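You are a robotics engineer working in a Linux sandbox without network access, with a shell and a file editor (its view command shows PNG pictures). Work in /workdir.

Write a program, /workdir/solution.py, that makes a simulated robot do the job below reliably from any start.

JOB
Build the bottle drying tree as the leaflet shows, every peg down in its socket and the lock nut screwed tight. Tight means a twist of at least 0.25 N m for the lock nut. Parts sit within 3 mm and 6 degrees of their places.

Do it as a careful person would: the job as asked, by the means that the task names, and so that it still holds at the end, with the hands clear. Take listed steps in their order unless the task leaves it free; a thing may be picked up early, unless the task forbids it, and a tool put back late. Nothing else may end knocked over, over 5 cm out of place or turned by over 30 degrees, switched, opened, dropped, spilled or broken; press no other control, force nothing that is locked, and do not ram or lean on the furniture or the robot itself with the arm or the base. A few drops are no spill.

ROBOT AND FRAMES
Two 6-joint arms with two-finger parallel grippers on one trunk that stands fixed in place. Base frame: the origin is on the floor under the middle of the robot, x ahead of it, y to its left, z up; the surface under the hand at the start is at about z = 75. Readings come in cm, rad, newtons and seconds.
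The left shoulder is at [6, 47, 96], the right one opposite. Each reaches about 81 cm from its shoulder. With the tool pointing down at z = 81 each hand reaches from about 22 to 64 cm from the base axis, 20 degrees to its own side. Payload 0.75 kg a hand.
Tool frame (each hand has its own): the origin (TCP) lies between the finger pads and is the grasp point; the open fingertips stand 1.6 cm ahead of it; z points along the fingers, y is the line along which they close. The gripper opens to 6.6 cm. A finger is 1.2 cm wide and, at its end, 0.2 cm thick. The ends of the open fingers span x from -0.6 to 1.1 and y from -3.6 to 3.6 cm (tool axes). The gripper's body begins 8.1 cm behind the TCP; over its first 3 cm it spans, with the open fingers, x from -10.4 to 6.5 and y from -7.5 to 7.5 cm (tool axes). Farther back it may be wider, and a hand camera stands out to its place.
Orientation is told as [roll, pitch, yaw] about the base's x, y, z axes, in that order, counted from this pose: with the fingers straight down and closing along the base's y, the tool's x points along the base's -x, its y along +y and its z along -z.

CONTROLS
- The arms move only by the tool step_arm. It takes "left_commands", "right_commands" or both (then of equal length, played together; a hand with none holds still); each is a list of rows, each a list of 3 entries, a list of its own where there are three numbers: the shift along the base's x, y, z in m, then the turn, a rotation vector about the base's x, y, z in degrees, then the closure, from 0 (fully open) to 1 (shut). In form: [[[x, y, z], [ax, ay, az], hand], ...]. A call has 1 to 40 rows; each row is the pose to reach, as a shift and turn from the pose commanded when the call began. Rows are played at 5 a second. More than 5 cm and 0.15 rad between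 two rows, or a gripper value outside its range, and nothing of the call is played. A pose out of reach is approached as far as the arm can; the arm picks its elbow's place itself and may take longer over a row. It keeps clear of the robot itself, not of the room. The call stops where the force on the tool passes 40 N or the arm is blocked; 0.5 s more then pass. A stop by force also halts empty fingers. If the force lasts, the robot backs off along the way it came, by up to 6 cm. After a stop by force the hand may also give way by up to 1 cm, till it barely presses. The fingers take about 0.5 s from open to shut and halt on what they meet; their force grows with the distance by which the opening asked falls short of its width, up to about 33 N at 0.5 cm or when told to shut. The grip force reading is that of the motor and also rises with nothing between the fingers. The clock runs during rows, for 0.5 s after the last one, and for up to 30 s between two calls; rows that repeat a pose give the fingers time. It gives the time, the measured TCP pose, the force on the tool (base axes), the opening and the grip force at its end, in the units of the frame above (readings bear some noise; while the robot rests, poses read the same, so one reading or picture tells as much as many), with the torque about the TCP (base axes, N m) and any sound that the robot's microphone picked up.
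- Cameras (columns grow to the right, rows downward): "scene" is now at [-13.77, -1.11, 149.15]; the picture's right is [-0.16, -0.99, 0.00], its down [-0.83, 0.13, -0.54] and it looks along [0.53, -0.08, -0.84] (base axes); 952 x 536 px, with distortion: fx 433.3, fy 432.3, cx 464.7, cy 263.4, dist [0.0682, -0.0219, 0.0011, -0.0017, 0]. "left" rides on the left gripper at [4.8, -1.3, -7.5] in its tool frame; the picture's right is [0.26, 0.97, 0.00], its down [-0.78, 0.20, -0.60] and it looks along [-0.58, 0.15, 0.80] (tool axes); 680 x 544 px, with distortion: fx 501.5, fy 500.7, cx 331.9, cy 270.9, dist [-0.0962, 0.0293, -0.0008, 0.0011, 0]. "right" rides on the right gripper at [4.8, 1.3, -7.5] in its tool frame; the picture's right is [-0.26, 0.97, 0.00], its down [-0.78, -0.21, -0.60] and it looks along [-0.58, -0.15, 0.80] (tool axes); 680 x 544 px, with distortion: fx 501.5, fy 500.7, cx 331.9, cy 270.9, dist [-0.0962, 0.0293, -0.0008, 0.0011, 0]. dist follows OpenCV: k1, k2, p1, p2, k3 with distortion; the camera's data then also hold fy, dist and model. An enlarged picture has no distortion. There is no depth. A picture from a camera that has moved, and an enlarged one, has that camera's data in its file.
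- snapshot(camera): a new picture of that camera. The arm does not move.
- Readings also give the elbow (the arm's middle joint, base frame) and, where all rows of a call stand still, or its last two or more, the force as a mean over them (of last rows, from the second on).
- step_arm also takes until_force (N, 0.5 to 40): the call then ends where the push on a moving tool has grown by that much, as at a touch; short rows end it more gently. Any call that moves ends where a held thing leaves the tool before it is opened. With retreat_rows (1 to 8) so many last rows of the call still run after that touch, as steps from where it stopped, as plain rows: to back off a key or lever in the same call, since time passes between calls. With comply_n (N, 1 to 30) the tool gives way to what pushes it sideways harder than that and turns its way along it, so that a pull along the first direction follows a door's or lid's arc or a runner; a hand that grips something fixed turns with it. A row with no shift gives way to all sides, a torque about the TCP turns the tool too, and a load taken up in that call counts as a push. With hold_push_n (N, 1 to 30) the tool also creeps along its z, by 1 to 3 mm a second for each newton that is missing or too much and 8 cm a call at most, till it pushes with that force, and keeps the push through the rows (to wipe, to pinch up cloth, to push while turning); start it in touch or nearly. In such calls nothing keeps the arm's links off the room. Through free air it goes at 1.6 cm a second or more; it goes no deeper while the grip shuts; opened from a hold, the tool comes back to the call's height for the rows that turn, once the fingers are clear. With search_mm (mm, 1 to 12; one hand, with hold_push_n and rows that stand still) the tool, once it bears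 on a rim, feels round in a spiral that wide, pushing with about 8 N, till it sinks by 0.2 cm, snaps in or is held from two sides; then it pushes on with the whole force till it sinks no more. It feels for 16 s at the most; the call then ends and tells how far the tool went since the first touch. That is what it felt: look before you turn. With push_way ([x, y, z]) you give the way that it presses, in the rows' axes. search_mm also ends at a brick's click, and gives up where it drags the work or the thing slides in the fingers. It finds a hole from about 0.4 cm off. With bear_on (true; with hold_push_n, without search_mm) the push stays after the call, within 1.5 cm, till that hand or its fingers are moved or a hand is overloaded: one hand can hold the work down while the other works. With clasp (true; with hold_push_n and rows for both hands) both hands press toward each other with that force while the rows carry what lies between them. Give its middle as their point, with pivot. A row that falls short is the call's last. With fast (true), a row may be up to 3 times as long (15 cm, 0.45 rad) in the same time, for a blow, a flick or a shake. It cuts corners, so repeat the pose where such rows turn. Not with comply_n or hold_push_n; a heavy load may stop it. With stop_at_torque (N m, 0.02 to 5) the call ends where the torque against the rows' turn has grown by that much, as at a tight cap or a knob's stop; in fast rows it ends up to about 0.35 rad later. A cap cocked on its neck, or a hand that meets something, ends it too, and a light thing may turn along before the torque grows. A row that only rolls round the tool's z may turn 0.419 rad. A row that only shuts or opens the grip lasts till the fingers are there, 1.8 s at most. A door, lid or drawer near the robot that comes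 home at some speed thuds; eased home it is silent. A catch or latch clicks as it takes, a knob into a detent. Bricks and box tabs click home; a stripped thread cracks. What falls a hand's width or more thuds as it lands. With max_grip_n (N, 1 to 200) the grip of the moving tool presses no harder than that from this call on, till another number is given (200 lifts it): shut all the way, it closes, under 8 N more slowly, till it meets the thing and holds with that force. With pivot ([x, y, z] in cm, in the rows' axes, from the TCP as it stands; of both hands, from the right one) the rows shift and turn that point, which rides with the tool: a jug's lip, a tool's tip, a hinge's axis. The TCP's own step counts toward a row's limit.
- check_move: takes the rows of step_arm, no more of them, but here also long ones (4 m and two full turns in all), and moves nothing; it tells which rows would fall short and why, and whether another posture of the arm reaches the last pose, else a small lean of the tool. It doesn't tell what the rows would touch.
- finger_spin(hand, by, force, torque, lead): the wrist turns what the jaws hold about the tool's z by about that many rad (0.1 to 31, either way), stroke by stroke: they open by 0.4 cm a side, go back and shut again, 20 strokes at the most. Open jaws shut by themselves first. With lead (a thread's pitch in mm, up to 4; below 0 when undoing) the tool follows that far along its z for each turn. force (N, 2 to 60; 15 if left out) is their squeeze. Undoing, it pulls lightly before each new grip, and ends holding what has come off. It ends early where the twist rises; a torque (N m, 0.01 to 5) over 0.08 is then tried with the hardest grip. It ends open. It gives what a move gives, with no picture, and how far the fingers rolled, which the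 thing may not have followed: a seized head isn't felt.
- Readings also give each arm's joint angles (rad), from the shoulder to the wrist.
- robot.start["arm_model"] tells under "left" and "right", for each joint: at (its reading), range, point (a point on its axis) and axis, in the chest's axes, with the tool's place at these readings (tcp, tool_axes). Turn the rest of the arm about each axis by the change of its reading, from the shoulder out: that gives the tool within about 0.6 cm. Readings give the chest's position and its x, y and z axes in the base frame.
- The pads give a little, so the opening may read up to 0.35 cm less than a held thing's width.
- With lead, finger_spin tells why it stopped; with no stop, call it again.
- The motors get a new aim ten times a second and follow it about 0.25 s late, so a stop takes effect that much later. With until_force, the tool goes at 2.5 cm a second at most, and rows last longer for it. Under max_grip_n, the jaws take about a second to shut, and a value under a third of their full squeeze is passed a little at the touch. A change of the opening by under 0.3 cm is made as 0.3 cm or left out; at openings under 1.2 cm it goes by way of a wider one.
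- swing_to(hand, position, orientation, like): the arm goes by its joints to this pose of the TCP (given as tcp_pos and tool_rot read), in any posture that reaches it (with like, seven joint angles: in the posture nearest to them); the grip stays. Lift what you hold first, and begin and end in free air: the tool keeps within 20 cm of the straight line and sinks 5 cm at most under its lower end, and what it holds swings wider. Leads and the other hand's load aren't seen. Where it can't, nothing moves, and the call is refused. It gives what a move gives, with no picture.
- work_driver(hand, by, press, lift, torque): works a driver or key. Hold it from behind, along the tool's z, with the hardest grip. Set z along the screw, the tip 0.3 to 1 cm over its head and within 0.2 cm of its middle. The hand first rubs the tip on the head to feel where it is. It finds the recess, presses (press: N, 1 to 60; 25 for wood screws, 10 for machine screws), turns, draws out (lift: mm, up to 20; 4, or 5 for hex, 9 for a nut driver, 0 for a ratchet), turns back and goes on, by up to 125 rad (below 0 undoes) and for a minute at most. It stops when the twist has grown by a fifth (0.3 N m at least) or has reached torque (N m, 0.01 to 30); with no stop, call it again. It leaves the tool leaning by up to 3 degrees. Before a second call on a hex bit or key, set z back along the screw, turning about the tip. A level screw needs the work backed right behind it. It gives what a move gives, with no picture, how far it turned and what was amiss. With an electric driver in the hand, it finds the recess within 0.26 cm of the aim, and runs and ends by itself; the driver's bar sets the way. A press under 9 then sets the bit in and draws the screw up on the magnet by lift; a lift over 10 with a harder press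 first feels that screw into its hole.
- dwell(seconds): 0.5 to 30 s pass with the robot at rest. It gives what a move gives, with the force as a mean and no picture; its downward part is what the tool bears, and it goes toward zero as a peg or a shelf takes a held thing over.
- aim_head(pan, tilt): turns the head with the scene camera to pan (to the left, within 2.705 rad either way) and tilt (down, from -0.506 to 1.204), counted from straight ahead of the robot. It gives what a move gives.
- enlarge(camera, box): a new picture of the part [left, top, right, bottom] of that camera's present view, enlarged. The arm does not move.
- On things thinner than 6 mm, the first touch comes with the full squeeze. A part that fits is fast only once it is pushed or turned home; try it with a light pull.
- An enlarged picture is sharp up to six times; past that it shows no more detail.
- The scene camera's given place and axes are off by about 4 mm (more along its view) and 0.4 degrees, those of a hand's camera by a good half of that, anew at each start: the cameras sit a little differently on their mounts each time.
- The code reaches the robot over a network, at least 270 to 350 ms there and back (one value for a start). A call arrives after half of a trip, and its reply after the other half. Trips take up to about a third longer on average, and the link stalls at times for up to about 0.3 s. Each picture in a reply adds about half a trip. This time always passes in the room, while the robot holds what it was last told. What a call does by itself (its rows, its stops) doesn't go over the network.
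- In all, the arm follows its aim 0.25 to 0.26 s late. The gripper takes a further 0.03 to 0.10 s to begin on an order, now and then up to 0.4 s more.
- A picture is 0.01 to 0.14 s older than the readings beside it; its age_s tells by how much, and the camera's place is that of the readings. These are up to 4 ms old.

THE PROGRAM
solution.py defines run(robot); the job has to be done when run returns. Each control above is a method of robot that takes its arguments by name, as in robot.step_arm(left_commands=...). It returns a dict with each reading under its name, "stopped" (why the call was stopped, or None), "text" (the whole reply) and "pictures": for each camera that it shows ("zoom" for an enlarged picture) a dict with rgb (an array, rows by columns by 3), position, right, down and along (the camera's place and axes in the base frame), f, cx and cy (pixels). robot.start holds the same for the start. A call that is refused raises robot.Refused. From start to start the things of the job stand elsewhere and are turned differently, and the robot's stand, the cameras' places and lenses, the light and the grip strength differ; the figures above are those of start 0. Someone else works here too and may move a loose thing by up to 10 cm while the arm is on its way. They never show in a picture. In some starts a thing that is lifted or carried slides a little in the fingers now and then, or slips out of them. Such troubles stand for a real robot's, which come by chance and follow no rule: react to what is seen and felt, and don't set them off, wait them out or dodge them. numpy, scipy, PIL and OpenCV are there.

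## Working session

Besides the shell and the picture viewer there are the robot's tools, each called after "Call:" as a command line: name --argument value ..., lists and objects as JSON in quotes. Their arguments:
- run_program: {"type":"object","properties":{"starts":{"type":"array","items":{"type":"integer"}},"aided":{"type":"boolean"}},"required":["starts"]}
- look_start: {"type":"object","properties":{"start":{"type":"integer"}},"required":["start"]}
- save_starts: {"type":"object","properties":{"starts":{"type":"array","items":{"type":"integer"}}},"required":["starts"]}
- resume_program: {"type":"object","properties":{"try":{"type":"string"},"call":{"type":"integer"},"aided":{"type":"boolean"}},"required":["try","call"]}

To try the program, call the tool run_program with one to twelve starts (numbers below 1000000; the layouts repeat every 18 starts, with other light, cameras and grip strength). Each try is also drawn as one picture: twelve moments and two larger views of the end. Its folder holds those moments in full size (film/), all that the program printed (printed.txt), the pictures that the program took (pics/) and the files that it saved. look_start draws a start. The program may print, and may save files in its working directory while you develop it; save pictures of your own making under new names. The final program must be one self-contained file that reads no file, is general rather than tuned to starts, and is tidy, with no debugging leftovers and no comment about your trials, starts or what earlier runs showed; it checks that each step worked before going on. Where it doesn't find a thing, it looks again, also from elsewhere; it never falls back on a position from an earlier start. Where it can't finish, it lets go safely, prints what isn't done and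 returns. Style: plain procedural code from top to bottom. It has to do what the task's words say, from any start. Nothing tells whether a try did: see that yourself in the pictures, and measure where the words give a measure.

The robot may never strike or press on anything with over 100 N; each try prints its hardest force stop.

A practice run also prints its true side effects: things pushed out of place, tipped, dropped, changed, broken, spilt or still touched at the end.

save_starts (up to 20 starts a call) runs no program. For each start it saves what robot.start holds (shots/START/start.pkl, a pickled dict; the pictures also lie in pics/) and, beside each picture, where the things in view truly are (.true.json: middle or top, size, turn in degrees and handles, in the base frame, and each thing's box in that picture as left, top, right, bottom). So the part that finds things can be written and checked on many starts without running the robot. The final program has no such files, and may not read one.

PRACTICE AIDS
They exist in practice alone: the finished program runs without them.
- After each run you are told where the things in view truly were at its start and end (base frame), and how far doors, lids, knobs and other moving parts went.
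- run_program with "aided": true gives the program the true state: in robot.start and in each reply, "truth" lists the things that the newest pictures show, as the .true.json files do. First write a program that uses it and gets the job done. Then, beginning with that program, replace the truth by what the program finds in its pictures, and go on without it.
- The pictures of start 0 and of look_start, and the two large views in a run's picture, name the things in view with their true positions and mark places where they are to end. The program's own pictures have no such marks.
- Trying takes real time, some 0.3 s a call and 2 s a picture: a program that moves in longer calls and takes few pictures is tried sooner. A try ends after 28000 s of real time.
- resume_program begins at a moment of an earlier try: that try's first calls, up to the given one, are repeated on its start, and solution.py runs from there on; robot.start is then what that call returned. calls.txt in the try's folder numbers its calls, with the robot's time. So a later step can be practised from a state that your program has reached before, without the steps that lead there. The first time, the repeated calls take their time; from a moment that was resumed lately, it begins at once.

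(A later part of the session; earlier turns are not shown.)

```bash
cd /workdir; cat src/25_finding.py src/30_motion.py
```

```text
# ---------------------------------------------------------------- finding the things

BOARD_TOP = 76.2
SHAPES = {"base": base_shape(), "ring": ring_shape(), "red": hub_shape("red"), "green": hub_shape("green"),
          "nut": nut_shape(), "long": peg_shape(PEG_LENGTH["long"]), "short": peg_shape(PEG_LENGTH["short"]),
          "long rack": rack_shape("long"), "short rack": rack_shape("short"), "leaflet": leaflet_shape(),
          "board": slab(SIZE["board_x"], SIZE["board_y"], -SIZE["board_h"], 0, 1.5)}
COLOUR = {"base": "red", "ring": "black", "red": "red", "green": "green", "nut": "black", "long": "white", "short": "blue"}
RADIUS = {"base": 9.0, "ring": 1.9, "red": 3.2, "green": 3.2, "nut": 2.3, "long": 6.0, "short": 4.0}
MIDDLE = {"base": 1.0, "ring": 1.0, "red": 2.3, "green": 2.3, "nut": 1.8, "long": 6.5, "short": 5.0}


def new_thing(job, kind):
    return new_item(job, None, np.eye(4), doubt(1, 1), kind=kind, shape=SHAPES[kind], placed=False)


def drop(job, thing):
    job["things"] = [other for other in job["things"] if other is not thing]


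def scale_of(view):
    """The pixels to a cm on the board, in the middle of the view."""
    middle = at_height(view, np.array(view["rgb"].shape[1::-1]) / 2, BOARD_TOP)
    return view["focal"][0] / np.clip(project(view, middle)[1][0], 10, 150)


def colour_mask(view, colour):
    if colour not in view:
        red, green, blue = np.moveaxis(view["soft"] + 6, 2, 0)
        small = cv2.medianBlur(cv2.resize(view["rgb"], None, fx=0.125, fy=0.125, interpolation=cv2.INTER_AREA), 21)
        around = cv2.resize(small, red.shape[::-1]).astype(np.float32) + 6
        wide = np.ones((int(2.2 * scale_of(view)) | 1,) * 2)
        view[colour] = np.float32({
            "red": red - green - 2 * np.abs(green - blue) > 0.25 * red,
            "green": green > 1.2 * np.maximum(red, blue),
            "blue": blue > 1.25 * np.maximum(red, green),
            "white": (blue > 1.2 * cv2.morphologyEx(blue, cv2.MORPH_OPEN, wide)) & (blue > 0.5 * red) & (blue < 1.3 * red),
            "black": (red < 0.55 * around[..., 0]) & (red < 1.6 * blue) & (np.maximum(green, blue) < 1.6 * red)}[colour])
    return view[colour]


def colour_share(job, view, thing):
    """The share of the thing's body that has its colour in the view."""
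    points = place(pose_of(job, thing), thing["shape"]["balls"][:, :3])
    pixels = project(view, points)[0]
    others = [moved(other["shape"], pose_of(job, other))["solids"] for other in job["things"] if other is not thing]
    seen = inside(view, pixels) & ~hidden(points, view["pose"][:3, 3], np.concatenate([view["screens"], *others]))
    return float(sample(colour_mask(view, COLOUR[thing["kind"]]), pixels[seen, None]).mean()) if seen.any() else 0.0


def blobs(view, kind, least):
    """Where on the board there is a patch of about the kind's colour and size, and how clear it is."""
    height, reach = BOARD_TOP + MIDDLE[kind], RADIUS[kind] * scale_of(view)
    mask = cv2.resize(colour_mask(view, COLOUR[kind]), None, fx=0.25, fy=0.25, interpolation=cv2.INTER_AREA)
    level = cv2.GaussianBlur(mask, (0, 0), reach / 7) - 0.8 * cv2.GaussianBlur(mask, (0, 0), reach / 2.5)
    tops = (level == cv2.dilate(level, np.ones((5, 5)))) & (level > least)
    found = []
    for v, u in np.argwhere(tops):
        pixel = np.array([u, v]) * 4 + 1.5
        point = at_height(view, pixel, height)
        if inside(view, pixel, reach / 2) and sight_line(view, pixel)[2] < 0 and 18 < point[0] < 85 and abs(point[1]) < 70:
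            found.append((level[v, u], point * [1, 1, 0] + BOARD_TOP * Z))
    return found


def board_margin(job, points):
    """How far points lie within the board's outline."""
    local = np.abs(place(inv(pose_of(job, job["board"])), points))
    return np.minimum(SIZE["board_x"] - local[..., 0], SIZE["board_y"] - local[..., 1])


def rests(job, kind, point):
    """The ways in which a part may stand about a point: poses with their doubts."""
    board = pose_of(job, job["board"])
    local = place(inv(board), point) * [1, 1, 0]
    yaws = [0.0] if kind == "nut" else np.arange(0, 90, 15) * DEG
    turn, margin = (0.5, 0.5, 1 if kind == "nut" else 6), board_margin(job, point)
    ways = [(frame(local, rot(Z * yaw)), doubt([0.7, 0.7, 0.03], turn)) for yaw in yaws if margin > -1.5]
    if margin < 2:
        out = np.sign(local) * (X if SIZE["board_x"] - abs(local[0]) < SIZE["board_y"] - abs(local[1]) else Y)
        ways += [(frame(local - sink * Z, rot(np.cross(Z, out) * tilt * DEG) @ rot(Z * yaw)), doubt([0.8, 0.8, 0.4], 6))
                 for sink, tilt in ((1.2, 0), (0.8, 13), (0.5, 25)) for yaw in yaws]
    return [(board @ pose, cov) for pose, cov in ways]


def best_of(job, view, thing, parent, ways, company=(), tries=3):
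    """The best of some poses for a thing, fitted to the view: its score, the pose to begin from and its doubt."""
    tried = []
    for pose, cov in ways:
        attach(job, thing, parent, pose, cov)
        mean = job["mean"].copy()
        follow(job, [view])
        tried.append((search(job, view, [thing, *company], job["cov"])[0], len(tried), pose_of(job, thing), cov))
        job["mean"] = mean
    fitted = []
    for _, _, pose, cov in sorted(tried, reverse=True)[:tries]:
        attach(job, thing, parent, pose, cov)
        result, mean = fit(job, [view], [[thing, *company]]), job["mean"]
        job["mean"] = result["mean"]
        judged = company or [thing]
        colour = np.mean([colour_share(job, view, one) for one in judged]) if judged[0]["kind"] in COLOUR else 1
        score = np.mean([one["match"] for one in judged]) * min(1, 0.3 + colour) - 0.003 * result["surprise"]
        if parent is not None:
            balls = moved(thing["shape"], pose_of(job, thing))["balls"]
            sunk = np.minimum(pose_of(job, parent)[2, 3] - balls[:, 2], board_margin(job, balls[:, :3])) + balls[:, 3]
            score -= 0.4 * max(0, sunk.max() - 0.3) * (thing["kind"] in COLOUR)
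        fitted.append((score * (thing["seen"] > 100), len(fitted), pose_of(job, thing), cov))
        job["mean"] = mean
    score, _, pose, cov = max(fitted)
    return score, pose, cov


def fix(job, views, thing, parent, pose, cov, company=()):
    attach(job, thing, parent, pose, cov)
    job["things"] += [thing, *company]
    adopt(job, fit(job, views, [[thing, *company]]))


def view_of(views, point):
    """The view that has the point farthest within its borders."""
    def room(view):
        pixel = project(view, point)[0][0]
        return min(*pixel, *(np.array(view["rgb"].shape[1::-1]) - pixel))
    return max(views, key=room)


def spots(views, kind, least):
    """The patches of all views, the clearest first."""
    points = []
    for _, point in sorted((blob for view in views for blob in blobs(view, kind, least)), key=lambda blob: -blob[0]):
        if all(norm(point - other) > 1.5 for other in points):
            points.append(point)
    return points


def find_base(job, views):
    base = job["base"] = new_thing(job, "base")
    board = job["board"] = new_item(job, None, frame(BOARD_TOP * Z), doubt([0.01, 0.01, 0.3], 0.05),
                                    kind="board", shape=SHAPES["board"], placed=False)
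    finds = [best_of(job, view_of(views, point), base, board,
                     [(frame(point, rot(Z * yaw * DEG)), doubt([1.5, 1.5, 0.02], [0.1, 0.1, 10])) for yaw in (-30, 0, 30)])
             for point in spots(views, "base", 0.3)]
    score, pose, cov = max(finds, key=lambda find: find[0], default=(0, None, None))
    if score < 0.4:
        raise Trouble("the base is not found")
    ways = [(frame([*pose[:2, 3], BOARD_TOP], rot(Z * yaw * DEG)) @ frame([ahead, 0, 0]), doubt([0.8, 1.5, 0.3], [0.05, 0.05, 2]))
            for yaw in (-8, -4, 0, 4, 8) for ahead in range(1, 14, 2)]
    fix(job, views, board, None, *best_of(job, job["overview"], board, None, ways, tries=10)[1:])
    fix(job, views, base, board, frame([*pose[:2, 3], pose_of(job, board)[2, 3]], pose[:3, :3]), cov)
    leaflet = new_thing(job, "leaflet")
    ways = [(pose_of(job, board) @ frame([6.5, 0, 0], rot(Z * yaw * DEG)), doubt([2, 3, 0.1], [0.1, 2, 3])) for yaw in (-8, 0, 8)]
    fix(job, views, leaflet, board, *best_of(job, job["overview"], leaflet, board, ways)[1:])


def find_rack(job, views, kind):
    rack, board = new_thing(job, kind + " rack"), pose_of(job, job["board"])
    pegs = [new_item(job, rack, frame(hole), doubt([0.03, 0.03, 0.03], [0.4, 0.4, 0.01]), kind=kind, shape=SHAPES[kind], placed=False)
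            for hole in rack_holes(kind)]
    finds = []
    for point in spots(views, kind, 0.04):
        if board_margin(job, point) > -3 and not taken(job, point, 0) and all(find[0] < 0.75 for find in finds):
            ways = [(frame([*point[:2], board[2, 3]], rot(Z * yaw * DEG)), doubt([2.5, 3, 0.02], [0.1, 0.1, 3]))
                    for yaw in range(-90, 90, 10)]
            finds.append(best_of(job, view_of(views, point), rack, job["board"], ways, pegs))
    score, pose, cov = max(finds, key=lambda find: find[0], default=(0, None, None))
    if score < 0.35:
        raise Trouble(f"the {kind} pegs are not found")
    fix(job, views, rack, job["board"], pose, cov, pegs)
    return score


def taken(job, point, room):
    """Whether a point of the board lies under, or behind, a known thing."""
    for thing in job["things"]:
        if thing["kind"] == "board":
            continue
        pose = pose_of(job, thing)
        if thing["kind"] == "leaflet":
            if hidden((point + 2 * Z)[None], job["overview"]["pose"][:3, 3], moved(thing["shape"], pose)["solids"])[0]:
                return True
        elif norm(point[:2] - pose[:2, 3]) < room + {"base": 10, "red": 2.5, "green": 2.5}.get(thing["kind"], 1):
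            return True
    return False


def find_parts(job, views, parts):
    """Looks for the loose parts among the patches of their colours; gives those that were not found."""
    finds = []
    for kind, part in {part["kind"]: part for part in parts}.items():
        wanted = sum(other["kind"] == kind for other in parts)
        for point in spots(views, kind, 0.2):
            on_table = max(board_margin(job, point + side * Y) for side in (-10, 0, 10)) > -2.5
            if on_table and not taken(job, point, 1) and sum(find[0] > 0.75 and find[3] == kind for find in finds) < wanted:
                finds.append((*best_of(job, view_of(views, point), part, job["board"], rests(job, kind, point)), kind))
    missing = list(parts)
    for score, pose, cov, kind in sorted(finds, key=lambda find: -find[0]):
        part = next((part for part in missing if part["kind"] == kind), None)
        if part is not None and score > 0.4 and not taken(job, pose[:3, 3], 1.5):
            fix(job, views, part, job["board"], pose, cov)
            missing = [other for other in missing if other is not part]
    return missing


# ---------------------------------------------------------------- moving the arms
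# Joint angles are the true ones unless they are called "read" or "aim".

WOBBLE = np.diag(np.array([0.001, 0.0015, 0.0015, 0.002, 0.002, 0.002]) ** 2)
OPENING = 6.6


class Trouble(Exception):
    """A step has not worked."""


def check(condition, trouble):
    if not condition:
        raise Trouble(trouble)


def read_pose(reply, hand):
    return frame(reply[hand + "_tcp_pos"], Rotation.from_euler("xyz", reply[hand + "_tool_rot"]).as_matrix() @ TOOL_DOWN)


def take_in(job, reply):
    for hand, arm in job["arms"].items():
        read = backward(hand, read_pose(reply, hand))
        if np.abs(read - arm["read"]).max() > 0.05:
            clear_slot(job, arm["wobble"], WOBBLE)
        else:
            job["cov"][arm["wobble"], arm["wobble"]] += np.diag(np.minimum(np.abs(read - arm["read"]), 0.0005) ** 2)
        arm.update(read=read, width=reply[hand + "_grip_width"])
    job["reply"] = reply
    return reply


def new_job(robot):
    job = {"robot": robot, "mean": np.zeros(0), "cov": np.zeros((0, 0)), "things": [], "arms": {}, "cameras": {}}
    for hand in SIDE:
        arm = job["arms"][hand] = {
            "hand": hand, "read": np.zeros(6), "aim": None, "ways": np.ones(6), "lag": np.zeros((2, 6)), "closure": 0.0,
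            "offset": new_slot(job, np.diag((np.array([1, 1, 1, 3, 3, 3]) * DEG) ** 2)), "wobble": new_slot(job, WOBBLE)}
        mount = inv(read_pose(robot.start, hand)) @ told_pose(robot.start["pictures"][hand])
        job["cameras"][hand] = new_item(job, arm, mount, doubt(0.15, 0.25))
    job["cameras"]["scene"] = new_item(job, None, np.eye(4), doubt([0.35, 0.35, 0.6], 0.4))
    take_in(job, robot.start)
    return job


def look(job, name, around=None, radius=0.0):
    """A view of that camera; given a point, an enlarged one that reaches by the radius round it."""
    camera = job["cameras"][name]
    if around is None:
        return make_view(job, camera, job["robot"].snapshot(camera=name)["pictures"][name])
    whole = job["overview"]
    follow(job, [whole])
    pixel, depth = project(whole, around)
    size = np.array(whole["rgb"].shape[1::-1])
    half = size / 2 * np.clip(2 * radius * whole["focal"][1] / depth[0] / size[1], 1 / 6, 1)
    middle = np.clip(pixel[0], half, size - half)
    box = [int(value) for value in (*(middle - half), *(middle + half))]
    return make_view(job, camera, job["robot"].enlarge(camera=name, box=box)["pictures"]["zoom"])


def aim_head(job, pan, tilt):
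    take_in(job, job["robot"].aim_head(pan=pan, tilt=tilt))
    picture, camera = job["robot"].snapshot(camera="scene")["pictures"]["scene"], job["cameras"]["scene"]
    camera["anchor"] = told_pose(picture)
    job["overview"] = make_view(job, camera, picture)


def aim_for(job, arm, joints, ways):
    learnt = np.where(ways > 0, arm["lag"][0], arm["lag"][1])
    return joints - joint_error(job, arm) + friction_lag(arm["hand"], joints, ways) + learnt


def swing(job, arm, joints):
    """Goes through free air by the robot's own planning, after which the arm's aim is known."""
    arm["ways"] = np.where(joints > joints_of(job, arm), 1.0, -1.0)
    aim = aim_for(job, arm, joints, arm["ways"])
    pose = forward(arm["hand"], aim)
    take_in(job, job["robot"].swing_to(
        hand=arm["hand"], position=pose[:3, 3].tolist(), like=np.insert(aim, 2, 0).tolist(),
        orientation=Rotation.from_matrix(pose[:3, :3] @ TOOL_DOWN).as_euler("xyz").tolist()))
    arm["aim"] = aim


def play(job, arm, aims, **options):
    """Plays joint aims as rows, with more rows between those that lie too far apart."""
    hand, rows = arm["hand"], []
    for start, end in zip([arm["aim"], *aims], aims):
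        step = twist_to(forward(hand, start), forward(hand, end))
        count = int(max(norm(step[:3]) / 4.4, norm(step[3:]) / 0.135)) + 1
        rows += list(np.linspace(start, end, count + 1)[1:])
    for batch in np.array_split(rows, (len(rows) - 1) // 40 + 1):
        twists = [twist_to(forward(hand, arm["aim"]), forward(hand, aim)) for aim in batch]
        commands = [[(twist[:3] / 100).tolist(), (twist[3:] / DEG).tolist(), arm["closure"]] for twist in twists]
        reply = take_in(job, job["robot"].step_arm(**{hand + "_commands": commands}, **options))
        arm["aim"] = batch[-1]
        if reply["stopped"]:
            arm["aim"] = arm["read"].copy()
            raise Trouble(f"the {hand} arm was stopped: {reply['stopped']}")


def glide(job, arm, path, free=True, rest=1, **options):
    """Follows joint angles, one set a row, leading each joint by its friction. In free air it learns that lead."""
    aims, last, moving = [], joints_of(job, arm), np.zeros(6, bool)
    for joints in path:
        going = np.abs(joints - last) > 0.0012
        arm["ways"] = np.where(going, np.sign(joints - last), arm["ways"])
        last, moving = np.where(going, joints, last), moving | going
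        aims.append(np.where(moving, aim_for(job, arm, joints, arm["ways"]), arm["aim"]))
    play(job, arm, aims + aims[-1:] * rest, **options)
    if free:
        miss = np.clip(path[-1] - joints_of(job, arm), -0.01, 0.01) * moving
        arm["lag"] += 0.7 * miss * [arm["ways"] > 0, arm["ways"] < 0]


def press(job, arm, path, force, point, shake=1.0):
    """Follows joint angles while a point of the tool presses with a force. Shaking the aims keeps the joints from sticking."""
    aims = []
    for row, joints in enumerate(path):
        arm["ways"] = 1.0 - 2 * ((row + np.array([0, 0, 1, 1, 0, 0])) // 2 % 2)
        aims.append(aim_for(job, arm, joints, shake * arm["ways"]) + give(arm["hand"], joints, force, point))
    play(job, arm, aims)


def line(job, arm, goal, pace=0.6, start=None):
    """The joint angles along a straight way to a pose, pace cm a row."""
    start = pose_of(job, arm) if start is None else start
    twist = twist_to(start, goal)
    count = int(max(norm(twist[:3]), 25 * norm(twist[3:])) / pace) + 1
    return [backward(arm["hand"], nudge(start, twist * (i + 1) / count)) for i in range(count)]


def settle(job, arm, goal, within=0.1, point=(0, 0, 0), tries=6):
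    """Corrects the arm till a point of the tool is that near to where the goal has it; gives the miss."""
    for attempt in range(tries + 1):
        pose = pose_of(job, arm)
        miss = max(norm(place(pose, point) - place(goal, point)), 8 * norm(twist_to(pose, goal)[3:]))
        if miss < within or attempt == tries:
            return miss
        glide(job, arm, line(job, arm, goal, 1.0))


def set_grip(job, arm, width, **options):
    arm["closure"] = float(np.clip(1 - width / OPENING, 0, 1))
    play(job, arm, [arm["aim"]] * 2, **options)
```

```bash
cd /workdir; cat src/35_planning.py src/40_steps.py src/50_handling.py
```

```text
# ---------------------------------------------------------------- planning

PAD = np.array([0, 0, 0.7])
BLOCKS = {}


def rides_on(item, other):
    return item is not None and (item is other or rides_on(item.get("parent"), other))


def surroundings(job, arm, but=()):
    """What this arm has to keep off, and what it carries (in its tool frame), as balls."""
    balls, load, tool = [], [np.zeros((0, 4))], inv(pose_of(job, arm))
    for thing in job["things"]:
        if rides_on(thing, arm):
            load.append(moved(thing["shape"], tool @ pose_of(job, thing))["balls"][::3])
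        elif not any(thing is other for other in but):
            balls.append(moved(thing["shape"], pose_of(job, thing))["balls"])
    for other in job["arms"].values():
        if other is not arm:
            pose, _, points = links(other["hand"], joints_of(job, other))
            spots = [(0, y, -8.5) for y in (-5, 0, 5)] + [(-9, 0, -11.5), (3.5, 0, -8), (0, 0, -3), (-1, 0, -14)]
            spots = np.vstack([place(pose, spots), np.linspace(points[2], points[3], 7)])
            balls.append(np.c_[spots, np.full(len(spots), 4.0)])
    return {"hand": arm["hand"], "balls": np.vstack(balls), "load": np.vstack(load), "board": pose_of(job, job["board"])}


def floor_under(room, points):
    """The height of what lies under points: the board, the table, unknown things far out, or the robot's stand."""
    local = np.abs(place(inv(room["board"]), points))
    out = np.maximum(local[:, 0] - SIZE["board_x"], local[:, 1] - SIZE["board_y"])
    floor = room["board"][2, 3] - SIZE["board_h"] * (out > 0.4) + np.clip(1.3 * (local[:, 1] - SIZE["board_y"] - 14), 0, 24)
    return np.where(points[:, 0] < 17, np.maximum(floor, 90), floor)


def clearance(room, pose, width, loaded=False):
    """The least gap between the gripper at this pose, and perhaps its load, and the surroundings."""
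    key = room["hand"], round(width, 1)
    if key not in BLOCKS:
        blocks = gripper_blocks(*key)
        BLOCKS[key] = np.vstack(blocks), np.array([hull(block) for block in blocks])
    corners, solids = BLOCKS[key]
    corners, balls = place(pose, corners), room["balls"]
    gaps = [np.min(corners[:, 2] - floor_under(room, corners)), 6.0]
    local = place(inv(pose), balls[:, :3])
    near = np.all(np.abs(local - [-3, 0, -5]) < [14, 13, 21], axis=1)
    if near.any():
        reach = (solids[..., :3] @ local[near].T + solids[..., 3:]).max(1)
        gaps.append(np.min(reach - balls[near, 3]))
    if loaded and len(room["load"]):
        load = place(pose, room["load"][:, :3])
        gaps.append(np.min(load[:, 2] - room["load"][:, 3] - floor_under(room, load)))
        if near.any():
            gaps.append(np.min(cdist(load, balls[near, :3]) - balls[near, 3] - room["load"][:, 3:]))
    return float(min(gaps))


def ease(hand, pose):
    """How far, in rad, the arm at this pose is from the nearest of its limits."""
    joints = backward(hand, pose)
    wrist = pose[:3, 3] - HAND * pose[:3, 2] - shoulder(hand)
    short = min(UPPER + FORE - norm(wrist), norm(wrist[:2]) - 14, 0)
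    return float(min(np.min(joints - LOWEST), np.min(HIGHEST - joints))) + short / 10


def merit(room, pose, width, needed=0.25):
    """Rates a pose by its reach and clearance: 0 where both are ample, below -10 where it can't be taken."""
    reach = ease(room["hand"], pose)
    if reach < 0:
        return -20 + 10 * reach
    gap = clearance(room, pose, width) - needed
    return -20 + gap if gap < 0 else -2 * np.exp(-reach / 0.12) - 2 * np.exp(-gap / 0.4)


def arc(start, goal, first, last, count):
    """Joint angles from start to goal, easing in and out, with the shoulder drawn up on the way."""
    t = np.linspace(0, 1, count + 1)[1:, None]
    lift = 3 * t * (1 - t) * ((1 - t) * first + t * last)
    return start + (3 - 2 * t) * t * t * (goal - start) - lift * np.eye(6)[1]


def way_out(room, pose, width):
    """Joint angles along the shortest straight way from a tight place into the open."""
    least, back = clearance(room, pose, width, True), -pose[:3, 2]
    home = unit((shoulder(room["hand"]) - pose[:3, 3]) * [1, 1, 0])
    ways = [(min(least, 3), [pose])]
    for way in (back, Z, home, back + Z, back + home, Z + home):
        poses, gap = [pose], least
        while gap < 3 and len(poses) < 10:
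            poses = poses + [frame(1.3 * unit(way)) @ poses[-1]]
            gap = clearance(room, poses[-1], width, True)
            if gap < least - 0.15 or ease(room["hand"], poses[-1]) < -0.05:
                break
            ways.append((min(gap, 3) - 0.03 * len(poses), poses))
    return [backward(room["hand"], step) for step in max(ways, key=lambda way: way[0])[1]]


def travel(job, arm, goal):
    """Takes the tool to a pose by the lowest arc that is clear, leaving and entering tight places straight."""
    hand, room = arm["hand"], surroundings(job, arm)
    check(ease(hand, goal) > -0.1, f"a pose is out of the {hand} arm's reach")
    leave, enter = (way_out(room, pose, arm["width"]) for pose in (pose_of(job, arm), goal))
    start, end = leave[-1], enter[-1]
    wanted = min(2.5, *(clearance(room, forward(hand, joints), arm["width"], True) - 0.1 for joints in (start, end)))
    best = -np.inf
    for lifts in sorted(itertools.product((0, 0.12, 0.3, 0.55, 0.9), repeat=2), key=sum):
        poses = [forward(hand, joints) for joints in (start, *arc(start, end, *lifts, 10))]
        steps = [twist_to(a, b) for a, b in zip(poses, poses[1:])]
        count = int(10 * max(max(norm(step[:3]) / 3.6, norm(step[3:]) / 0.12) for step in steps)) + 3
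        path = arc(start, end, *lifts, 2 * count)
        gap = min(clearance(room, forward(hand, joints), arm["width"], True) for joints in path)
        if gap > best and path[:, 1].min() > LOWEST[1]:
            best, chosen = gap, path[1::2]
        if best >= wanted:
            break
    check(best >= min(wanted, 0.6), f"there is no clear way for the {hand} arm")
    glide(job, arm, [*leave[1:], *chosen, *enter[::-1]])


def go(job, arm, goal, pace=0.6, **options):
    glide(job, arm, line(job, arm, goal, pace), **options)


def rest_pose(hand):
    return frame([28, -56 * SIDE[hand], 108], tool_axes(-0.4 * SIDE[hand], 0))


# ---------------------------------------------------------------- looking

def is_part(thing):
    return thing["kind"] in COLOUR


def observe(job, names, point=None, radius=7.0):
    """Takes a picture with each camera and fits all parts to them; the scene camera enlarges round the point."""
    views = [look(job, name, point if name == "scene" else None, radius) for name in names]
    parts = [thing for thing in job["things"] if is_part(thing)]
    held = [thing for thing in parts if "hand" in thing["parent"]]
    standing = [thing for thing in parts if "hand" not in thing["parent"]]
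    for spreads in ((5, 4, 3, 2, 1.5, 1.2), (12, 9, 7, 5, 4, 3, 2, 1.5, 1.2)):
        result = fit(job, views, [standing] + [[thing] for thing in held], spreads=spreads)
        met = sum(thing["match"] * thing["seen"] for thing in parts) / max(1, sum(thing["seen"] for thing in parts))
        if met > 0.62 and result["surprise"] < 80:
            adopt(job, result)
            return True
    return False


def find_turn(job, view, turns):
    """Finds the base again, turned by one of these angles."""
    base = job["base"]
    tree = [thing for thing in job["things"] if thing is not base and rides_on(thing, base)]
    ways = [(pose_of(job, base) @ spin(Z * turn * DEG), doubt([0.4, 0.4, 0.02], [0.1, 0.1, 2])) for turn in turns]
    attach(job, base, job["board"], *best_of(job, view, base, job["board"], ways, tree)[1:])


def survey(job):
    for hand, arm in job["arms"].items():
        swing(job, arm, backward(hand, rest_pose(hand)))
    aim_head(job, -0.1, 0.8)
    find_base(job, [job["overview"]])
    board = pose_of(job, job["board"])
    views = [look(job, "scene", place(board, [-7, y, 3]), 23) for y in (-27, 0, 25)]
    loosen(job, job["base"], doubt([0.3, 0.3, 0], [0, 0, 5]))
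    adopt(job, fit(job, views, [[job["base"]]]))
    for kind in PEG_LENGTH:
        find_rack(job, views, kind)
    missing = find_parts(job, views, [new_thing(job, kind) for kind in ("ring", "ring", "ring", "red", "red", "green", "nut")])
    if missing:
        raise Trouble("not found: " + ", ".join(part["kind"] for part in missing))


def gaze(job, arm, point, azimuth, tilt, distance):
    """The tool pose that puts a point into the open part of the hand camera's view."""
    axes = tool_axes(azimuth, tilt)
    lens = job["cameras"][arm["hand"]]["anchor"][:3, 3]
    return frame(point - axes @ (lens + distance * unit([-0.5, -0.1 * SIDE[arm["hand"]], 0.86])), axes)


def calibrate(job, arm):
    """Learns the arm's joint errors from views of the base in different postures."""
    point = pose_of(job, job["base"])[:3, 3] + 9 * Z
    toward = heading(point - shoulder(arm["hand"]))
    for turn, tilt in ((0, 15), (-28, 25), (28, 25)):
        travel(job, arm, gaze(job, arm, point, toward + turn * DEG, tilt * DEG, 36))
        if not observe(job, [arm["hand"]]):
            raise Trouble(f"the {arm['hand']} camera does not find the base")


# ---------------------------------------------------------------- taking and letting go

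WIDTH = {"ring": 3.7, "red": 4.0, "green": 4.0, "long": 1.2, "short": 1.2, "nut": 4.5, "base": 0.95}


def grip_at(height, azimuth, tilt):
    """The tool's pose in a part's frame, with the pads on the part's axis."""
    return frame(height * Z, tool_axes(azimuth, tilt)) @ frame(-PAD)


def tool_for(job, arm, part, pose):
    """The tool's pose that brings the held part to this pose."""
    return pose @ inv(pose_of(job, part)) @ pose_of(job, arm)


def pads_on(job, arm, part):
    return inv(pose_of(job, part)) @ pose_of(job, arm) @ frame(PAD)


def shut_on(job, arm, part):
    """Shuts the fingers, which centre the part between them; it then rides on the hand."""
    set_grip(job, arm, 0)
    check(abs(arm["width"] + 0.15 - WIDTH[part["kind"]]) < 0.45, f"the fingers have missed the {part['kind']}")
    pads, tool = pads_on(job, arm, part), pose_of(job, arm)
    axis, point = pads[2, :3], place(inv(pads), pads[2, 3] * Z)
    centring = frame(point * [1, 0, 1], turn_onto(axis, axis * [1, 0, 1])) @ frame(-point)
    attach(job, part, arm, tool @ frame(PAD) @ centring @ inv(pads), doubt([0.15, 0.04, 0.15], [1.5, 3, 1.5], pads))
    loosen(job, part, doubt(0, [0, 0, 4]))


def pick(job, arm, part, grip, opening, lift):
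    """Looks at the part from close by, takes it and lifts it."""
    set_grip(job, arm, opening)
    travel(job, arm, pose_of(job, part) @ grip @ frame(-5.5 * Z))
    loosen(job, part if part["parent"] is job["board"] else part["parent"], doubt([0.2, 0.2, 0.03], [0.2, 0.2, 1.5]))
    check(observe(job, [arm["hand"]]) and part["match"] > 0.5, f"the {part['kind']} is not where it was")
    go(job, arm, pose_of(job, part) @ grip @ frame(-2.5 * Z))
    settle(job, arm, pose_of(job, part) @ grip @ frame(-2.5 * Z), 0.2, tries=2)
    go(job, arm, pose_of(job, part) @ grip)
    settle(job, arm, pose_of(job, part) @ grip, 0.12, PAD, tries=3)
    shut_on(job, arm, part)
    go(job, arm, frame(lift * Z) @ pose_of(job, arm), free=False)


def look_at_held(job, arm, part):
    loosen(job, part, doubt([0.1, 0.02, 0.1], [0.7, 2, 0.7], pads_on(job, arm, part)))
    check(observe(job, ["left", "right"]) and part["match"] > 0.4, f"the {part['kind']} is not seen in the hand")


def watch(job, arm, point, distance=24):
    """Sets the idle hand where its camera has the point in view."""
    room, toward = surroundings(job, arm), heading(point - shoulder(arm["hand"]))
    goals = [(merit(room, pose, OPENING, 2.5) - abs(turn) / 100 - abs(tilt - 30) / 100, tilt, turn, pose)
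             for tilt in range(0, 46, 10) for turn in (-25, 0, 25)
             for pose in [gaze(job, arm, point, toward + turn * DEG, tilt * DEG, distance)]]
    if norm(twist_to(pose_of(job, arm), max(goals)[3])) > 2:
        travel(job, arm, max(goals)[3])
    if arm["closure"]:
        set_grip(job, arm, OPENING)


def hover(job, arm, part, pose):
    goal = tool_for(job, arm, part, pose)
    go(job, arm, goal, 0.4)
    settle(job, arm, goal, 0.12, (inv(pose_of(job, arm)) @ pose_of(job, part))[:3, 3], tries=3)


def height_over(job, part, mouth):
    return place(inv(mouth), pose_of(job, part)[:3, 3])[2]


def work_in(job, arm, part, mouth, depth, offsets):
    """Presses the held part down the z axis of a pose, and moves it by each offset in turn till it has sunk in."""
    last = tool_for(job, arm, part, mouth @ frame(height_over(job, part, mouth) * Z))
    for offset in (np.eye(4), *offsets):
        goal = tool_for(job, arm, part, mouth @ frame(-depth * Z) @ offset)
        glide(job, arm, line(job, arm, goal, 0.35, last), free=False)
        last = goal
        log('  work_in', offset[:2, 3], '%.0f' % (rotvec(offset)[2] / DEG), place(inv(mouth), pose_of(job, part)[:3, 3]), job['reply'][arm['hand'] + '_force'])
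        if height_over(job, part, mouth) < 0.55 - depth:
            return True
    return False


# ---------------------------------------------------------------- rings and hubs

GRIP_HEIGHT = {"ring": 1.5, "red": 3.7, "green": 3.7}
THICKNESS = {"ring": SIZE["ring_h"], "red": SIZE["hub_h"], "green": SIZE["hub_h"]}


def stack_top(job):
    return SIZE["collar_h"] + sum(THICKNESS.get(thing["kind"], 0) for thing in job["things"] if thing["placed"])


def on_post(job, height, yaw):
    return pose_of(job, job["base"]) @ frame(height * Z, rot(Z * yaw))


def way_down(job, room, kind, grip, yaw):
    """How low the hand can guide a part down the post, and a rating of that."""
    low, rating = SIZE["stud_h"] + 1, 0.0
    for height in np.linspace(low, stack_top(job) + 0.15, 14):
        tool = on_post(job, height, yaw) @ grip
        reach = ease(room["hand"], tool)
        if reach < 0.02 or clearance(room, tool, WIDTH[kind] + 1.2) < 0.45:
            break
        low, rating = height, min(rating, -2 * np.exp(-reach / 0.12))
    return low, rating - 0.25 * (low - stack_top(job)) - 20 * (low > SIZE["post_h"] - 2)


def plan_sleeve(job, arm, kind):
    """Chooses a part of the kind, the grip on it and its turn on the post."""
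    room, plans = surroundings(job, arm), []
    first = 45 if kind == "red" else 0
    for azimuth, tilt in itertools.product(np.arange(first, 360, 10 if kind == "ring" else 90) * DEG, np.arange(30, 61, 5) * DEG):
        grip = grip_at(GRIP_HEIGHT[kind], azimuth, tilt)
        down = None
        for part in job["things"]:
            if part["kind"] == kind and not part["placed"]:
                tool = pose_of(job, part) @ grip
                rating = min(merit(room, tool, OPENING), merit(room, tool @ frame(-5.5 * Z), OPENING))
                if rating > -10:
                    down = down or max((way_down(job, room, kind, grip, yaw)[1], yaw) for yaw in np.arange(4) * 90 * DEG)
                    plans.append((rating + down[0], len(plans), part, grip, down[1]))
    check(plans and max(plans)[0] > -20, f"no {kind} part can be reached")
    return max(plans)[2:]


def put_sleeve(job, kind):
    arm, base = job["arms"]["right"], job["base"]
    part, grip, yaw = plan_sleeve(job, arm, kind)
    watch(job, job["arms"]["left"], on_post(job, SIZE["stud_h"], 0)[:3, 3])
    pick(job, arm, part, grip, OPENING, 3)
    for _ in range(3):
        travel(job, arm, tool_for(job, arm, part, on_post(job, SIZE["stud_h"] + 1.2, yaw)))
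        look_at_held(job, arm, part)
        hover(job, arm, part, on_post(job, SIZE["post_h"] + 0.8, yaw))
        if work_in(job, arm, part, on_post(job, SIZE["post_h"], yaw), 1.1, [spin(Z * turn * DEG) for turn in (4, -4, -8, 8, 12, -12)]):
            break
        go(job, arm, frame(2.5 * Z) @ pose_of(job, arm), free=False)
        loosen(job, part, doubt(0, [0, 0, 4]))
    else:
        raise Trouble(f"the {kind} part does not go over the post")
    height = height_over(job, part, on_post(job, 0, 0))
    low = way_down(job, surroundings(job, arm), kind, inv(on_post(job, height, yaw)) @ pose_of(job, arm), yaw)[0]
    go(job, arm, frame(min(0, low - height) * Z) @ pose_of(job, arm), 0.6, free=False)
    set_grip(job, arm, WIDTH[kind] + 1.2)
    attach(job, part, base, on_post(job, stack_top(job), yaw), doubt([0.03, 0.03, 0.1], [0.3, 0.3, 1.5]))
    part.update({"placed": True} if kind == "ring" else {"placed": True, "filled": []})
    go(job, arm, pose_of(job, arm) @ frame(-6 * Z))
    loosen(job, base, doubt([0.2, 0.2, 0.01], [0.05, 0.05, 3]))
    check(observe(job, ["right", "scene"], pose_of(job, part)[:3, 3], 14) and part["match"] > 0.5, f"the {kind} is not down")
```

```bash
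cd /workdir; cat src/60_pegs.py src/70_nut.py w/debug.py build.sh
```

```text
# ---------------------------------------------------------------- turning and shifting the base

def tray_path(start, goal_xy, turn, count):
    shift = np.r_[goal_xy - start[:2, 3], 0]
    return [nudge(start, share * np.r_[shift, turn * Z]) for share in np.linspace(0, 1, count + 1)]


def handles(job):
    """Where the base can be taken: the width there, the heights and the azimuths."""
    if stack_top(job) < SIZE["post_h"] - 3:
        return 2 * SIZE["post"], np.arange(SIZE["post_h"] - 1.2, stack_top(job) + 2, -2.5), np.arange(0, 360, 90)
    return WIDTH["red"], [stack_top(job) - 0.8], np.arange(0, 360, 5)


def plan_tray(job, arm, goal_xy, turn):
    """The best grip for taking the base this way, with its rating."""
    room, path, plans = surroundings(job, arm), tray_path(pose_of(job, job["base"]), goal_xy, turn, 4), []
    width, heights, azimuths = handles(job)
    for height, azimuth, tilt in itertools.product(heights, azimuths * DEG, np.arange(0, 71, 5) * DEG):
        grip = grip_at(height, azimuth, tilt)
        if min(ease("right", pose @ grip) for pose in path[::4]) > 0.02:
            reach = min(ease("right", pose @ grip @ frame(-back * Z)) for pose in path for back in (0, 4))
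            gap = min(clearance(room, path[0] @ grip @ frame(-back * Z), width + 1.6) for back in (0, 2, 4))
            plans.append((-np.exp(-reach / 0.15) - np.exp(-gap / 0.4) - height / 100 - 20 * (gap < 0.25 or reach < 0), len(plans), grip))
    return max(plans, default=(-20, 0, None))[::2]


def move_tray(job, goal_xy, turn):
    arm, base, width = job["arms"]["right"], job["base"], handles(job)[0]
    rating, grip = plan_tray(job, arm, goal_xy, turn)
    if rating < -10:
        check(abs(turn) > 25 * DEG, "the base cannot be reached")
        move_tray(job, (goal_xy + pose_of(job, base)[:2, 3]) / 2, turn / 2)
        return move_tray(job, goal_xy, turn / 2)
    set_grip(job, arm, width + 1.6)
    travel(job, arm, pose_of(job, base) @ grip @ frame(-4 * Z))
    loosen(job, base, doubt([0.1, 0.1, 0.01], [0.05, 0.05, 1]))
    check(observe(job, ["right"]), "the base is not where it was")
    go(job, arm, pose_of(job, base) @ grip)
    settle(job, arm, pose_of(job, base) @ grip, 0.15, PAD, tries=3)
    set_grip(job, arm, 0)
    check(abs(arm["width"] + 0.1 - width) < 0.4, "the fingers have missed the base")
    start = pose_of(job, base)
    grip = inv(start) @ pose_of(job, arm)
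    path = tray_path(start, goal_xy, turn, int(max(abs(turn) / 0.07, norm(goal_xy - start[:2, 3]) / 0.6)) + 2)
    path = [backward("right", pose @ grip) for pose in path]
    glide(job, arm, [joints + give("right", joints, 3 * Z, PAD) for joints in path], free=False)
    path = [forward("right", path[-1]) @ inv(grip)]
    status(job, arm, path[-1] @ grip, 'carried')
    end = pose_of(job, arm) @ inv(grip)
    end = frame([*place(end, [0, 0, grip[2, 3]])[:2], start[2, 3]], rot(Z * heading(end[:3, 0])))
    set_grip(job, arm, width + 1.6)
    attach(job, base, job["board"], end, doubt([0.5, 0.5, 0.02], [0.1, 0.1, 5]))
    go(job, arm, pose_of(job, arm) @ frame(-4 * Z))
    watch(job, arm, end[:3, 3] + stack_top(job) * Z, 28)
    find_turn(job, look(job, "right"), range(-16, 17, 4))
    check(observe(job, ["right", "scene"], end[:3, 3] + 10 * Z, 15), "the base is not where it was put")
    log('TRAY', pose_of(job, base)[:3, 3], 'yaw %.1f' % (heading(pose_of(job, base)[:3, 0]) / DEG), 'wanted', goal_xy, '%.1f' % (heading(path[-1][:3, 0]) / DEG))


# ---------------------------------------------------------------- pegs

PEG_DEPTH = 2.3


def in_socket(job, hub, index, height, yaw=0.0):
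    """A peg's pose with its end this far out of the socket's mouth."""
    return pose_of(job, hub) @ socket_pose(hub["kind"], index) @ frame(height * Z, rot(Z * yaw))


def present_socket(job, hub):
    """Turns the base, if need be, till a free socket faces the left arm; gives that socket."""
    for _ in range(3):
        middle = pose_of(job, job["base"])[:3, 3]
        turns = {index: wrap(heading(shoulder("left") - middle) - heading(in_socket(job, hub, index, 0)[:3, 2]))
                 for index in range(4) if index not in hub["filled"]}
        index = min(turns, key=lambda index: abs(turns[index] - 0.1))
        if abs(turns[index]) < 20 * DEG:
            return index
        move_tray(job, middle[:2], turns[index])
    raise Trouble("the base does not turn")


def plan_peg(job, arm, kind, hub, index):
    """Chooses a peg, the grip on it and its turn in the socket."""
    room, plans = surroundings(job, arm), []
    for tilt in np.arange(0, 26, 5) * DEG:
        ways = [in_socket(job, hub, index, height) @ grip_at(PEG_LENGTH[kind] - 1.2, np.pi + roll * DEG, tilt)
                for roll in (-30, -15, 0, 15, 30) for height in (-PEG_DEPTH, 2.5)]
        ratings = np.reshape([merit(room, tool, 3.0) for tool in ways], (5, 2)).min(1) - [0.2, 0.1, 0, 0.1, 0.2]
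        for peg in job["things"]:
            if peg["kind"] == kind and not peg["placed"]:
                pose = pose_of(job, peg)
                for turn in (-40, -20, 0, 20, 40):
                    azimuth = heading(pose[:3, 3] - shoulder("left")) + turn * DEG - heading(pose[:3, 0])
                    grip = grip_at(PEG_LENGTH[kind] - 1.2, azimuth, tilt)
                    rating = min(merit(room, pose @ grip @ frame(-back * Z), 3.0) for back in (0, 5.5))
                    plans.append((rating + ratings.max() - 3 * tilt - abs(turn) / 200, len(plans), peg, grip,
                                  np.pi + (ratings.argmax() - 2) * 15 * DEG - azimuth))
    check(plans and max(plans)[0] > -20, f"no {kind} peg can be taken to its socket")
    return max(plans)[2:]


def put_peg(job, kind):
    arm, hub = job["arms"]["left"], [thing for thing in job["things"] if "filled" in thing]
    hub = max(hub, key=lambda thing: pose_of(job, thing)[2, 3])
    index = present_socket(job, hub)
    peg, grip, yaw = plan_peg(job, arm, kind, hub, index)
    watch(job, job["arms"]["right"], in_socket(job, hub, index, 2)[:3, 3], 28)
    pick(job, arm, peg, grip, 3.0, 3.5)
    travel(job, arm, tool_for(job, arm, peg, in_socket(job, hub, index, 2.0, yaw)))
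    for height in (1.0, 0.4):
        look_at_held(job, arm, peg)
        hover(job, arm, peg, in_socket(job, hub, index, height, yaw))
    check(work_in(job, arm, peg, in_socket(job, hub, index, 0, yaw), 1.2, [frame(shift) for shift in circle(0 * Z, Z, 0.4, 5)]), "the peg does not go into its socket")
    for height in (-1.8, -2.4, -3.0):
        go(job, arm, tool_for(job, arm, peg, in_socket(job, hub, index, height, yaw)), 0.2, free=False)
        log('peg in socket', (inv(in_socket(job, hub, index, 0)) @ pose_of(job, peg))[:3, 3])
    set_grip(job, arm, 3.0)
    attach(job, peg, hub, in_socket(job, hub, index, -PEG_DEPTH), doubt([0.03, 0.03, 0.5], [1.5, 1.5, 0.01]))
    peg["placed"], hub["filled"] = True, hub["filled"] + [index]
    go(job, arm, pose_of(job, arm) @ frame(-4 * Z))
    loosen(job, job["base"], doubt([0.2, 0.2, 0.01], [0.05, 0.05, 2]))
    check(observe(job, ["left", "right"]) and peg["match"] > 0.5, "the peg is not in")
    local = inv(in_socket(job, hub, index, 0)) @ pose_of(job, peg)
    log('PEG IN', local[:3, 3], local[:3, 2] / DEG)
    travel(job, arm, nudge(pose_of(job, arm), np.r_[12 * unit(shoulder("left") * [1, 1, 0] - pose_of(job, hub)[:3, 3] * [1, 1, 0]) + 2 * Z, 0, 0, 0]))


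# ---------------------------------------------------------------- the nut

NUT_GRIP, NUT_OPENING = 2.3, 5.7


def nut_tool(job, height, azimuth, tilt):
    """The tool's pose on the nut at this height on the stud; the azimuth counts from the robot's x."""
    return frame(on_post(job, height, 0)[:3, 3]) @ grip_at(NUT_GRIP, azimuth, tilt)


def stroke_range(job, room, height, tilt):
    """The azimuths between which the hand can swing round the stud, first the one from which it tightens."""
    ends = [heading(pose_of(job, job["base"])[:3, 3] - shoulder(room["hand"]))] * 2
    for side, step in enumerate((5 * DEG, -5 * DEG)):
        for _ in range(12):
            tool = nut_tool(job, height, ends[side] + step, tilt)
            if ease(room["hand"], tool) < 0.06 or clearance(room, tool, NUT_OPENING) < 0.35:
                break
            ends[side] += step
    return ends


def plan_nut(job, nut):
    """Chooses the arm and the grip with which the nut is set on the stud and given its first turn."""
    plans = []
    for hand, arm in job["arms"].items():
        room, pose = surroundings(job, arm), pose_of(job, nut)
        for tilt in np.arange(10, 61, 5) * DEG:
            first, last = stroke_range(job, room, SIZE["stud_h"] - 0.3, tilt)
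            for azimuth in np.arange(0, 360, 15) * DEG:
                grip = grip_at(NUT_GRIP, azimuth, tilt)
                rating = min(merit(room, pose @ grip @ frame(-back * Z), OPENING) for back in (0, 5.5))
                plans.append((rating + 2 * (first - last) - 20 * (first == last), len(plans), arm, grip, tilt))
    check(max(plans)[0] > -10, "the nut cannot be reached")
    return max(plans)[2:]


# ======== development only
import pickle, time, os
np.set_printoptions(precision=2,suppress=True,linewidth=200)
LOG=open('log.txt','w'); T0=time.time(); DBG={'n':0,'job':None}
def log(*a):
    j=DBG['job']; print('[%5.0f %5.0f]'%(j['reply']['time_s'] if j else 0,time.time()-T0),*a,file=LOG,flush=True)
_new_job=new_job
def new_job(robot):
    DBG['job']=_new_job(robot); return DBG['job']
def lean(job):
    return {k:v for k,v in job.items() if k not in('robot','overview','reply')}
_look=look; _fit=fit; _observe=observe
def fit(job,views,groups,**k):
    if not DBG.get('obs'): return _fit(job,views,groups,**k)
    DBG['n']+=1; n=DBG['n']; things=[t for g in groups for t in g]
    shapes=[t.pop('shape') for t in job['things']]
    pickle.dump((lean(job),[{k:v for k,v in w.items() if k in('camera','rgb','focal','centre','dist','screens','pose')} for w in views],groups),open('f%03d.pkl'%n,'wb'))
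    for t,s in zip(job['things'],shapes): t['shape']=s
    before=[pose_of(job,t) for t in things]; cam=[v['pose'] for v in views]
    r=_fit(job,views,groups,**k); m=job['mean']; job['mean']=r['mean']; follow(job,views); o=[]
    for t,b in zip(things,before):
        if t['seen']>150:
            d=twist_to(b,pose_of(job,t)); o.append('%s %.2f/%d'%(t['kind'],t['match'],t['seen'])+(' d%.2f,%.1f'%(norm(d[:3]),norm(d[3:])/DEG) if norm(d[:3])>.1 or norm(d[3:])>.02 else ''))
    log('fit',n,'surprise %.1f'%r['surprise'],'cam',' '.join('%.2f,%.2f'%(norm(twist_to(c,v['pose'])[:3]),norm(twist_to(c,v['pose'])[3:])/DEG) for c,v in zip(cam,views)),'|',' '.join(o))
    job['mean']=m; follow(job,views)
    return r
def observe(job,*a,**k):
    DBG['obs']=1
    try: r=_observe(job,*a,**k)
    finally: DBG['obs']=0
    if not r: log('  REJECTED')
    return r
_take_in=take_in
def take_in(job,reply):
    t=reply.get('text','')
    if reply.get('stopped') or 'sound' in t.lower() or 'heard' in t.lower(): log('  REPLY',reply.get('stopped'),[l for l in t.split('\n') if not l.startswith(('left_','right_','chest','head','time'))])
    return _take_in(job,reply)
_play=play; MOT=open('motion.txt','w')
def play(job,arm,aims,**k):
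    try: return _play(job,arm,aims,**k)
    finally:
        h=arm['hand']; r=job['reply']
        print(r['time_s'],SIDE[h],int(bool(r['stopped']) or bool(k)),*np.round(np.r_[arm['aim'],arm['read'],arm['ways'],r[h+'_force'],r[h+'_moment'],joint_error(job,arm)],5),file=MOT,flush=True)
def status(job,arm,goal=None,tag=''):
    h=arm['hand']; r=job['reply']; p=pose_of(job,arm)
    log(tag,h,'tcp',p[:3,3],'' if goal is None else 'miss %s %s'%(twist_to(goal,p)[:3],twist_to(goal,p)[3:]/DEG),'F',r[h+'_force'],'M',r[h+'_moment'],'w',arm['width'],'lead',np.round((arm['aim']-arm['read'])*1000).astype(int),''.join('+' if w>0 else '-' for w in arm['ways']))
def traced(name):
    f=globals()[name]
    def g(job,*a,**k):
        r=f(job,*a,**k); arm=next((x for x in a if isinstance(x,dict) and 'hand' in x),None); goal=next((x for x in a if isinstance(x,np.ndarray) and x.shape==(4,4)),None)
        if arm is not None: status(job,arm,goal,name+('' if r is None else ' %s'%np.round(r,2)))
        return r
    globals()[name]=g
for _n in ('travel','go','settle','set_grip'): traced(_n)
class Counted:
    def __init__(s,robot,n=0): s.r=robot; s.n=n; s.start=robot.start; s.Refused=robot.Refused
    def __getattr__(s,name):
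        f=getattr(s.r,name)
        def g(**k):
            s.n+=1; return f(**k)
        return g
_new_job2=new_job
def new_job(robot): return _new_job2(Counted(robot))
def checkpoint(job,name):
    shapes=[t.pop('shape') for t in job['things']]
    d={k:v for k,v in job.items() if k!='robot'}; d['overview']={k:v for k,v in d['overview'].items() if k in('camera','rgb','focal','centre','dist','screens','pose')}; d['reply']={k:v for k,v in d['reply'].items() if k!='pictures'}
    pickle.dump((d,job['robot'].n),open('cp_%s.pkl'%name,'wb')); log('CHECKPOINT',name,'call',job['robot'].n)
    for t,s in zip(job['things'],shapes): t['shape']=s
def restore(robot,path):
    job,n=pickle.load(open('/workdir/runs/'+path,'rb')); job['robot']=Counted(robot,n); DBG['job']=job
    for t in job['things']: t['shape']=SHAPES[t['kind']]
    job['overview']['soft']=cv2.GaussianBlur(job['overview']['rgb'].astype(np.float32),(0,0),0.9)
    take_in(job,robot.start); return job
START=int(os.getcwd().split('start')[-1].split('_')[0]) if 'start' in os.getcwd() else 0
_plan=plan_sleeve
def plan_sleeve(job,arm,kind):
    t=time.time(); part,grip,yaw=r=_plan(job,arm,kind)
    log('PLAN',kind,pose_of(job,part)[:3,3],'az %.0f tilt %.0f'%(heading((pose_of(job,part)@grip)[:3,2])/DEG,angle(grip[:3,2],-Z)/DEG),'az on post %.0f'%(heading((on_post(job,0,yaw)@grip)[:3,2])/DEG),'fall %.1f'%(way_down(job,surroundings(job,arm),kind,grip,yaw)[0]-stack_top(job)),'%.1fs'%(time.time()-t))
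    return r
_plan2=plan_peg
def plan_peg(job,arm,*a):
    t=time.time(); part,grip,yaw=r=_plan2(job,arm,*a)
    log('PLAN peg',pose_of(job,part)[:3,3],'az %.0f tilt %.0f'%(heading(-(pose_of(job,part)@grip)[:3,0])/DEG,angle(grip[:3,2],-Z)/DEG),'%.1fs'%(time.time()-t))
    return r
_plan3=plan_tray
def plan_tray(job,arm,xy,turn):
    t=time.time(); rating,grip=r=_plan3(job,arm,xy,turn); b=pose_of(job,job['base'])
    log('PLAN tray',b[:3,3],'yaw %.0f'%(heading(b[:3,0])/DEG),'to',xy,'turn %.0f rating %.1f'%(turn/DEG,rating),'' if grip is None else 'az %.0f tilt %.0f'%(heading((b@grip)[:3,2])/DEG,angle(grip[:3,2],-Z)/DEG),'%.1fs'%(time.time()-t))
    return r
#!/bin/sh
# ./build.sh [dev files...]  -> solution.py
cd /workdir; cat src/[0-9]*.py "$@" > solution.py; python3 -m py_compile solution.py && wc -l solution.py
```

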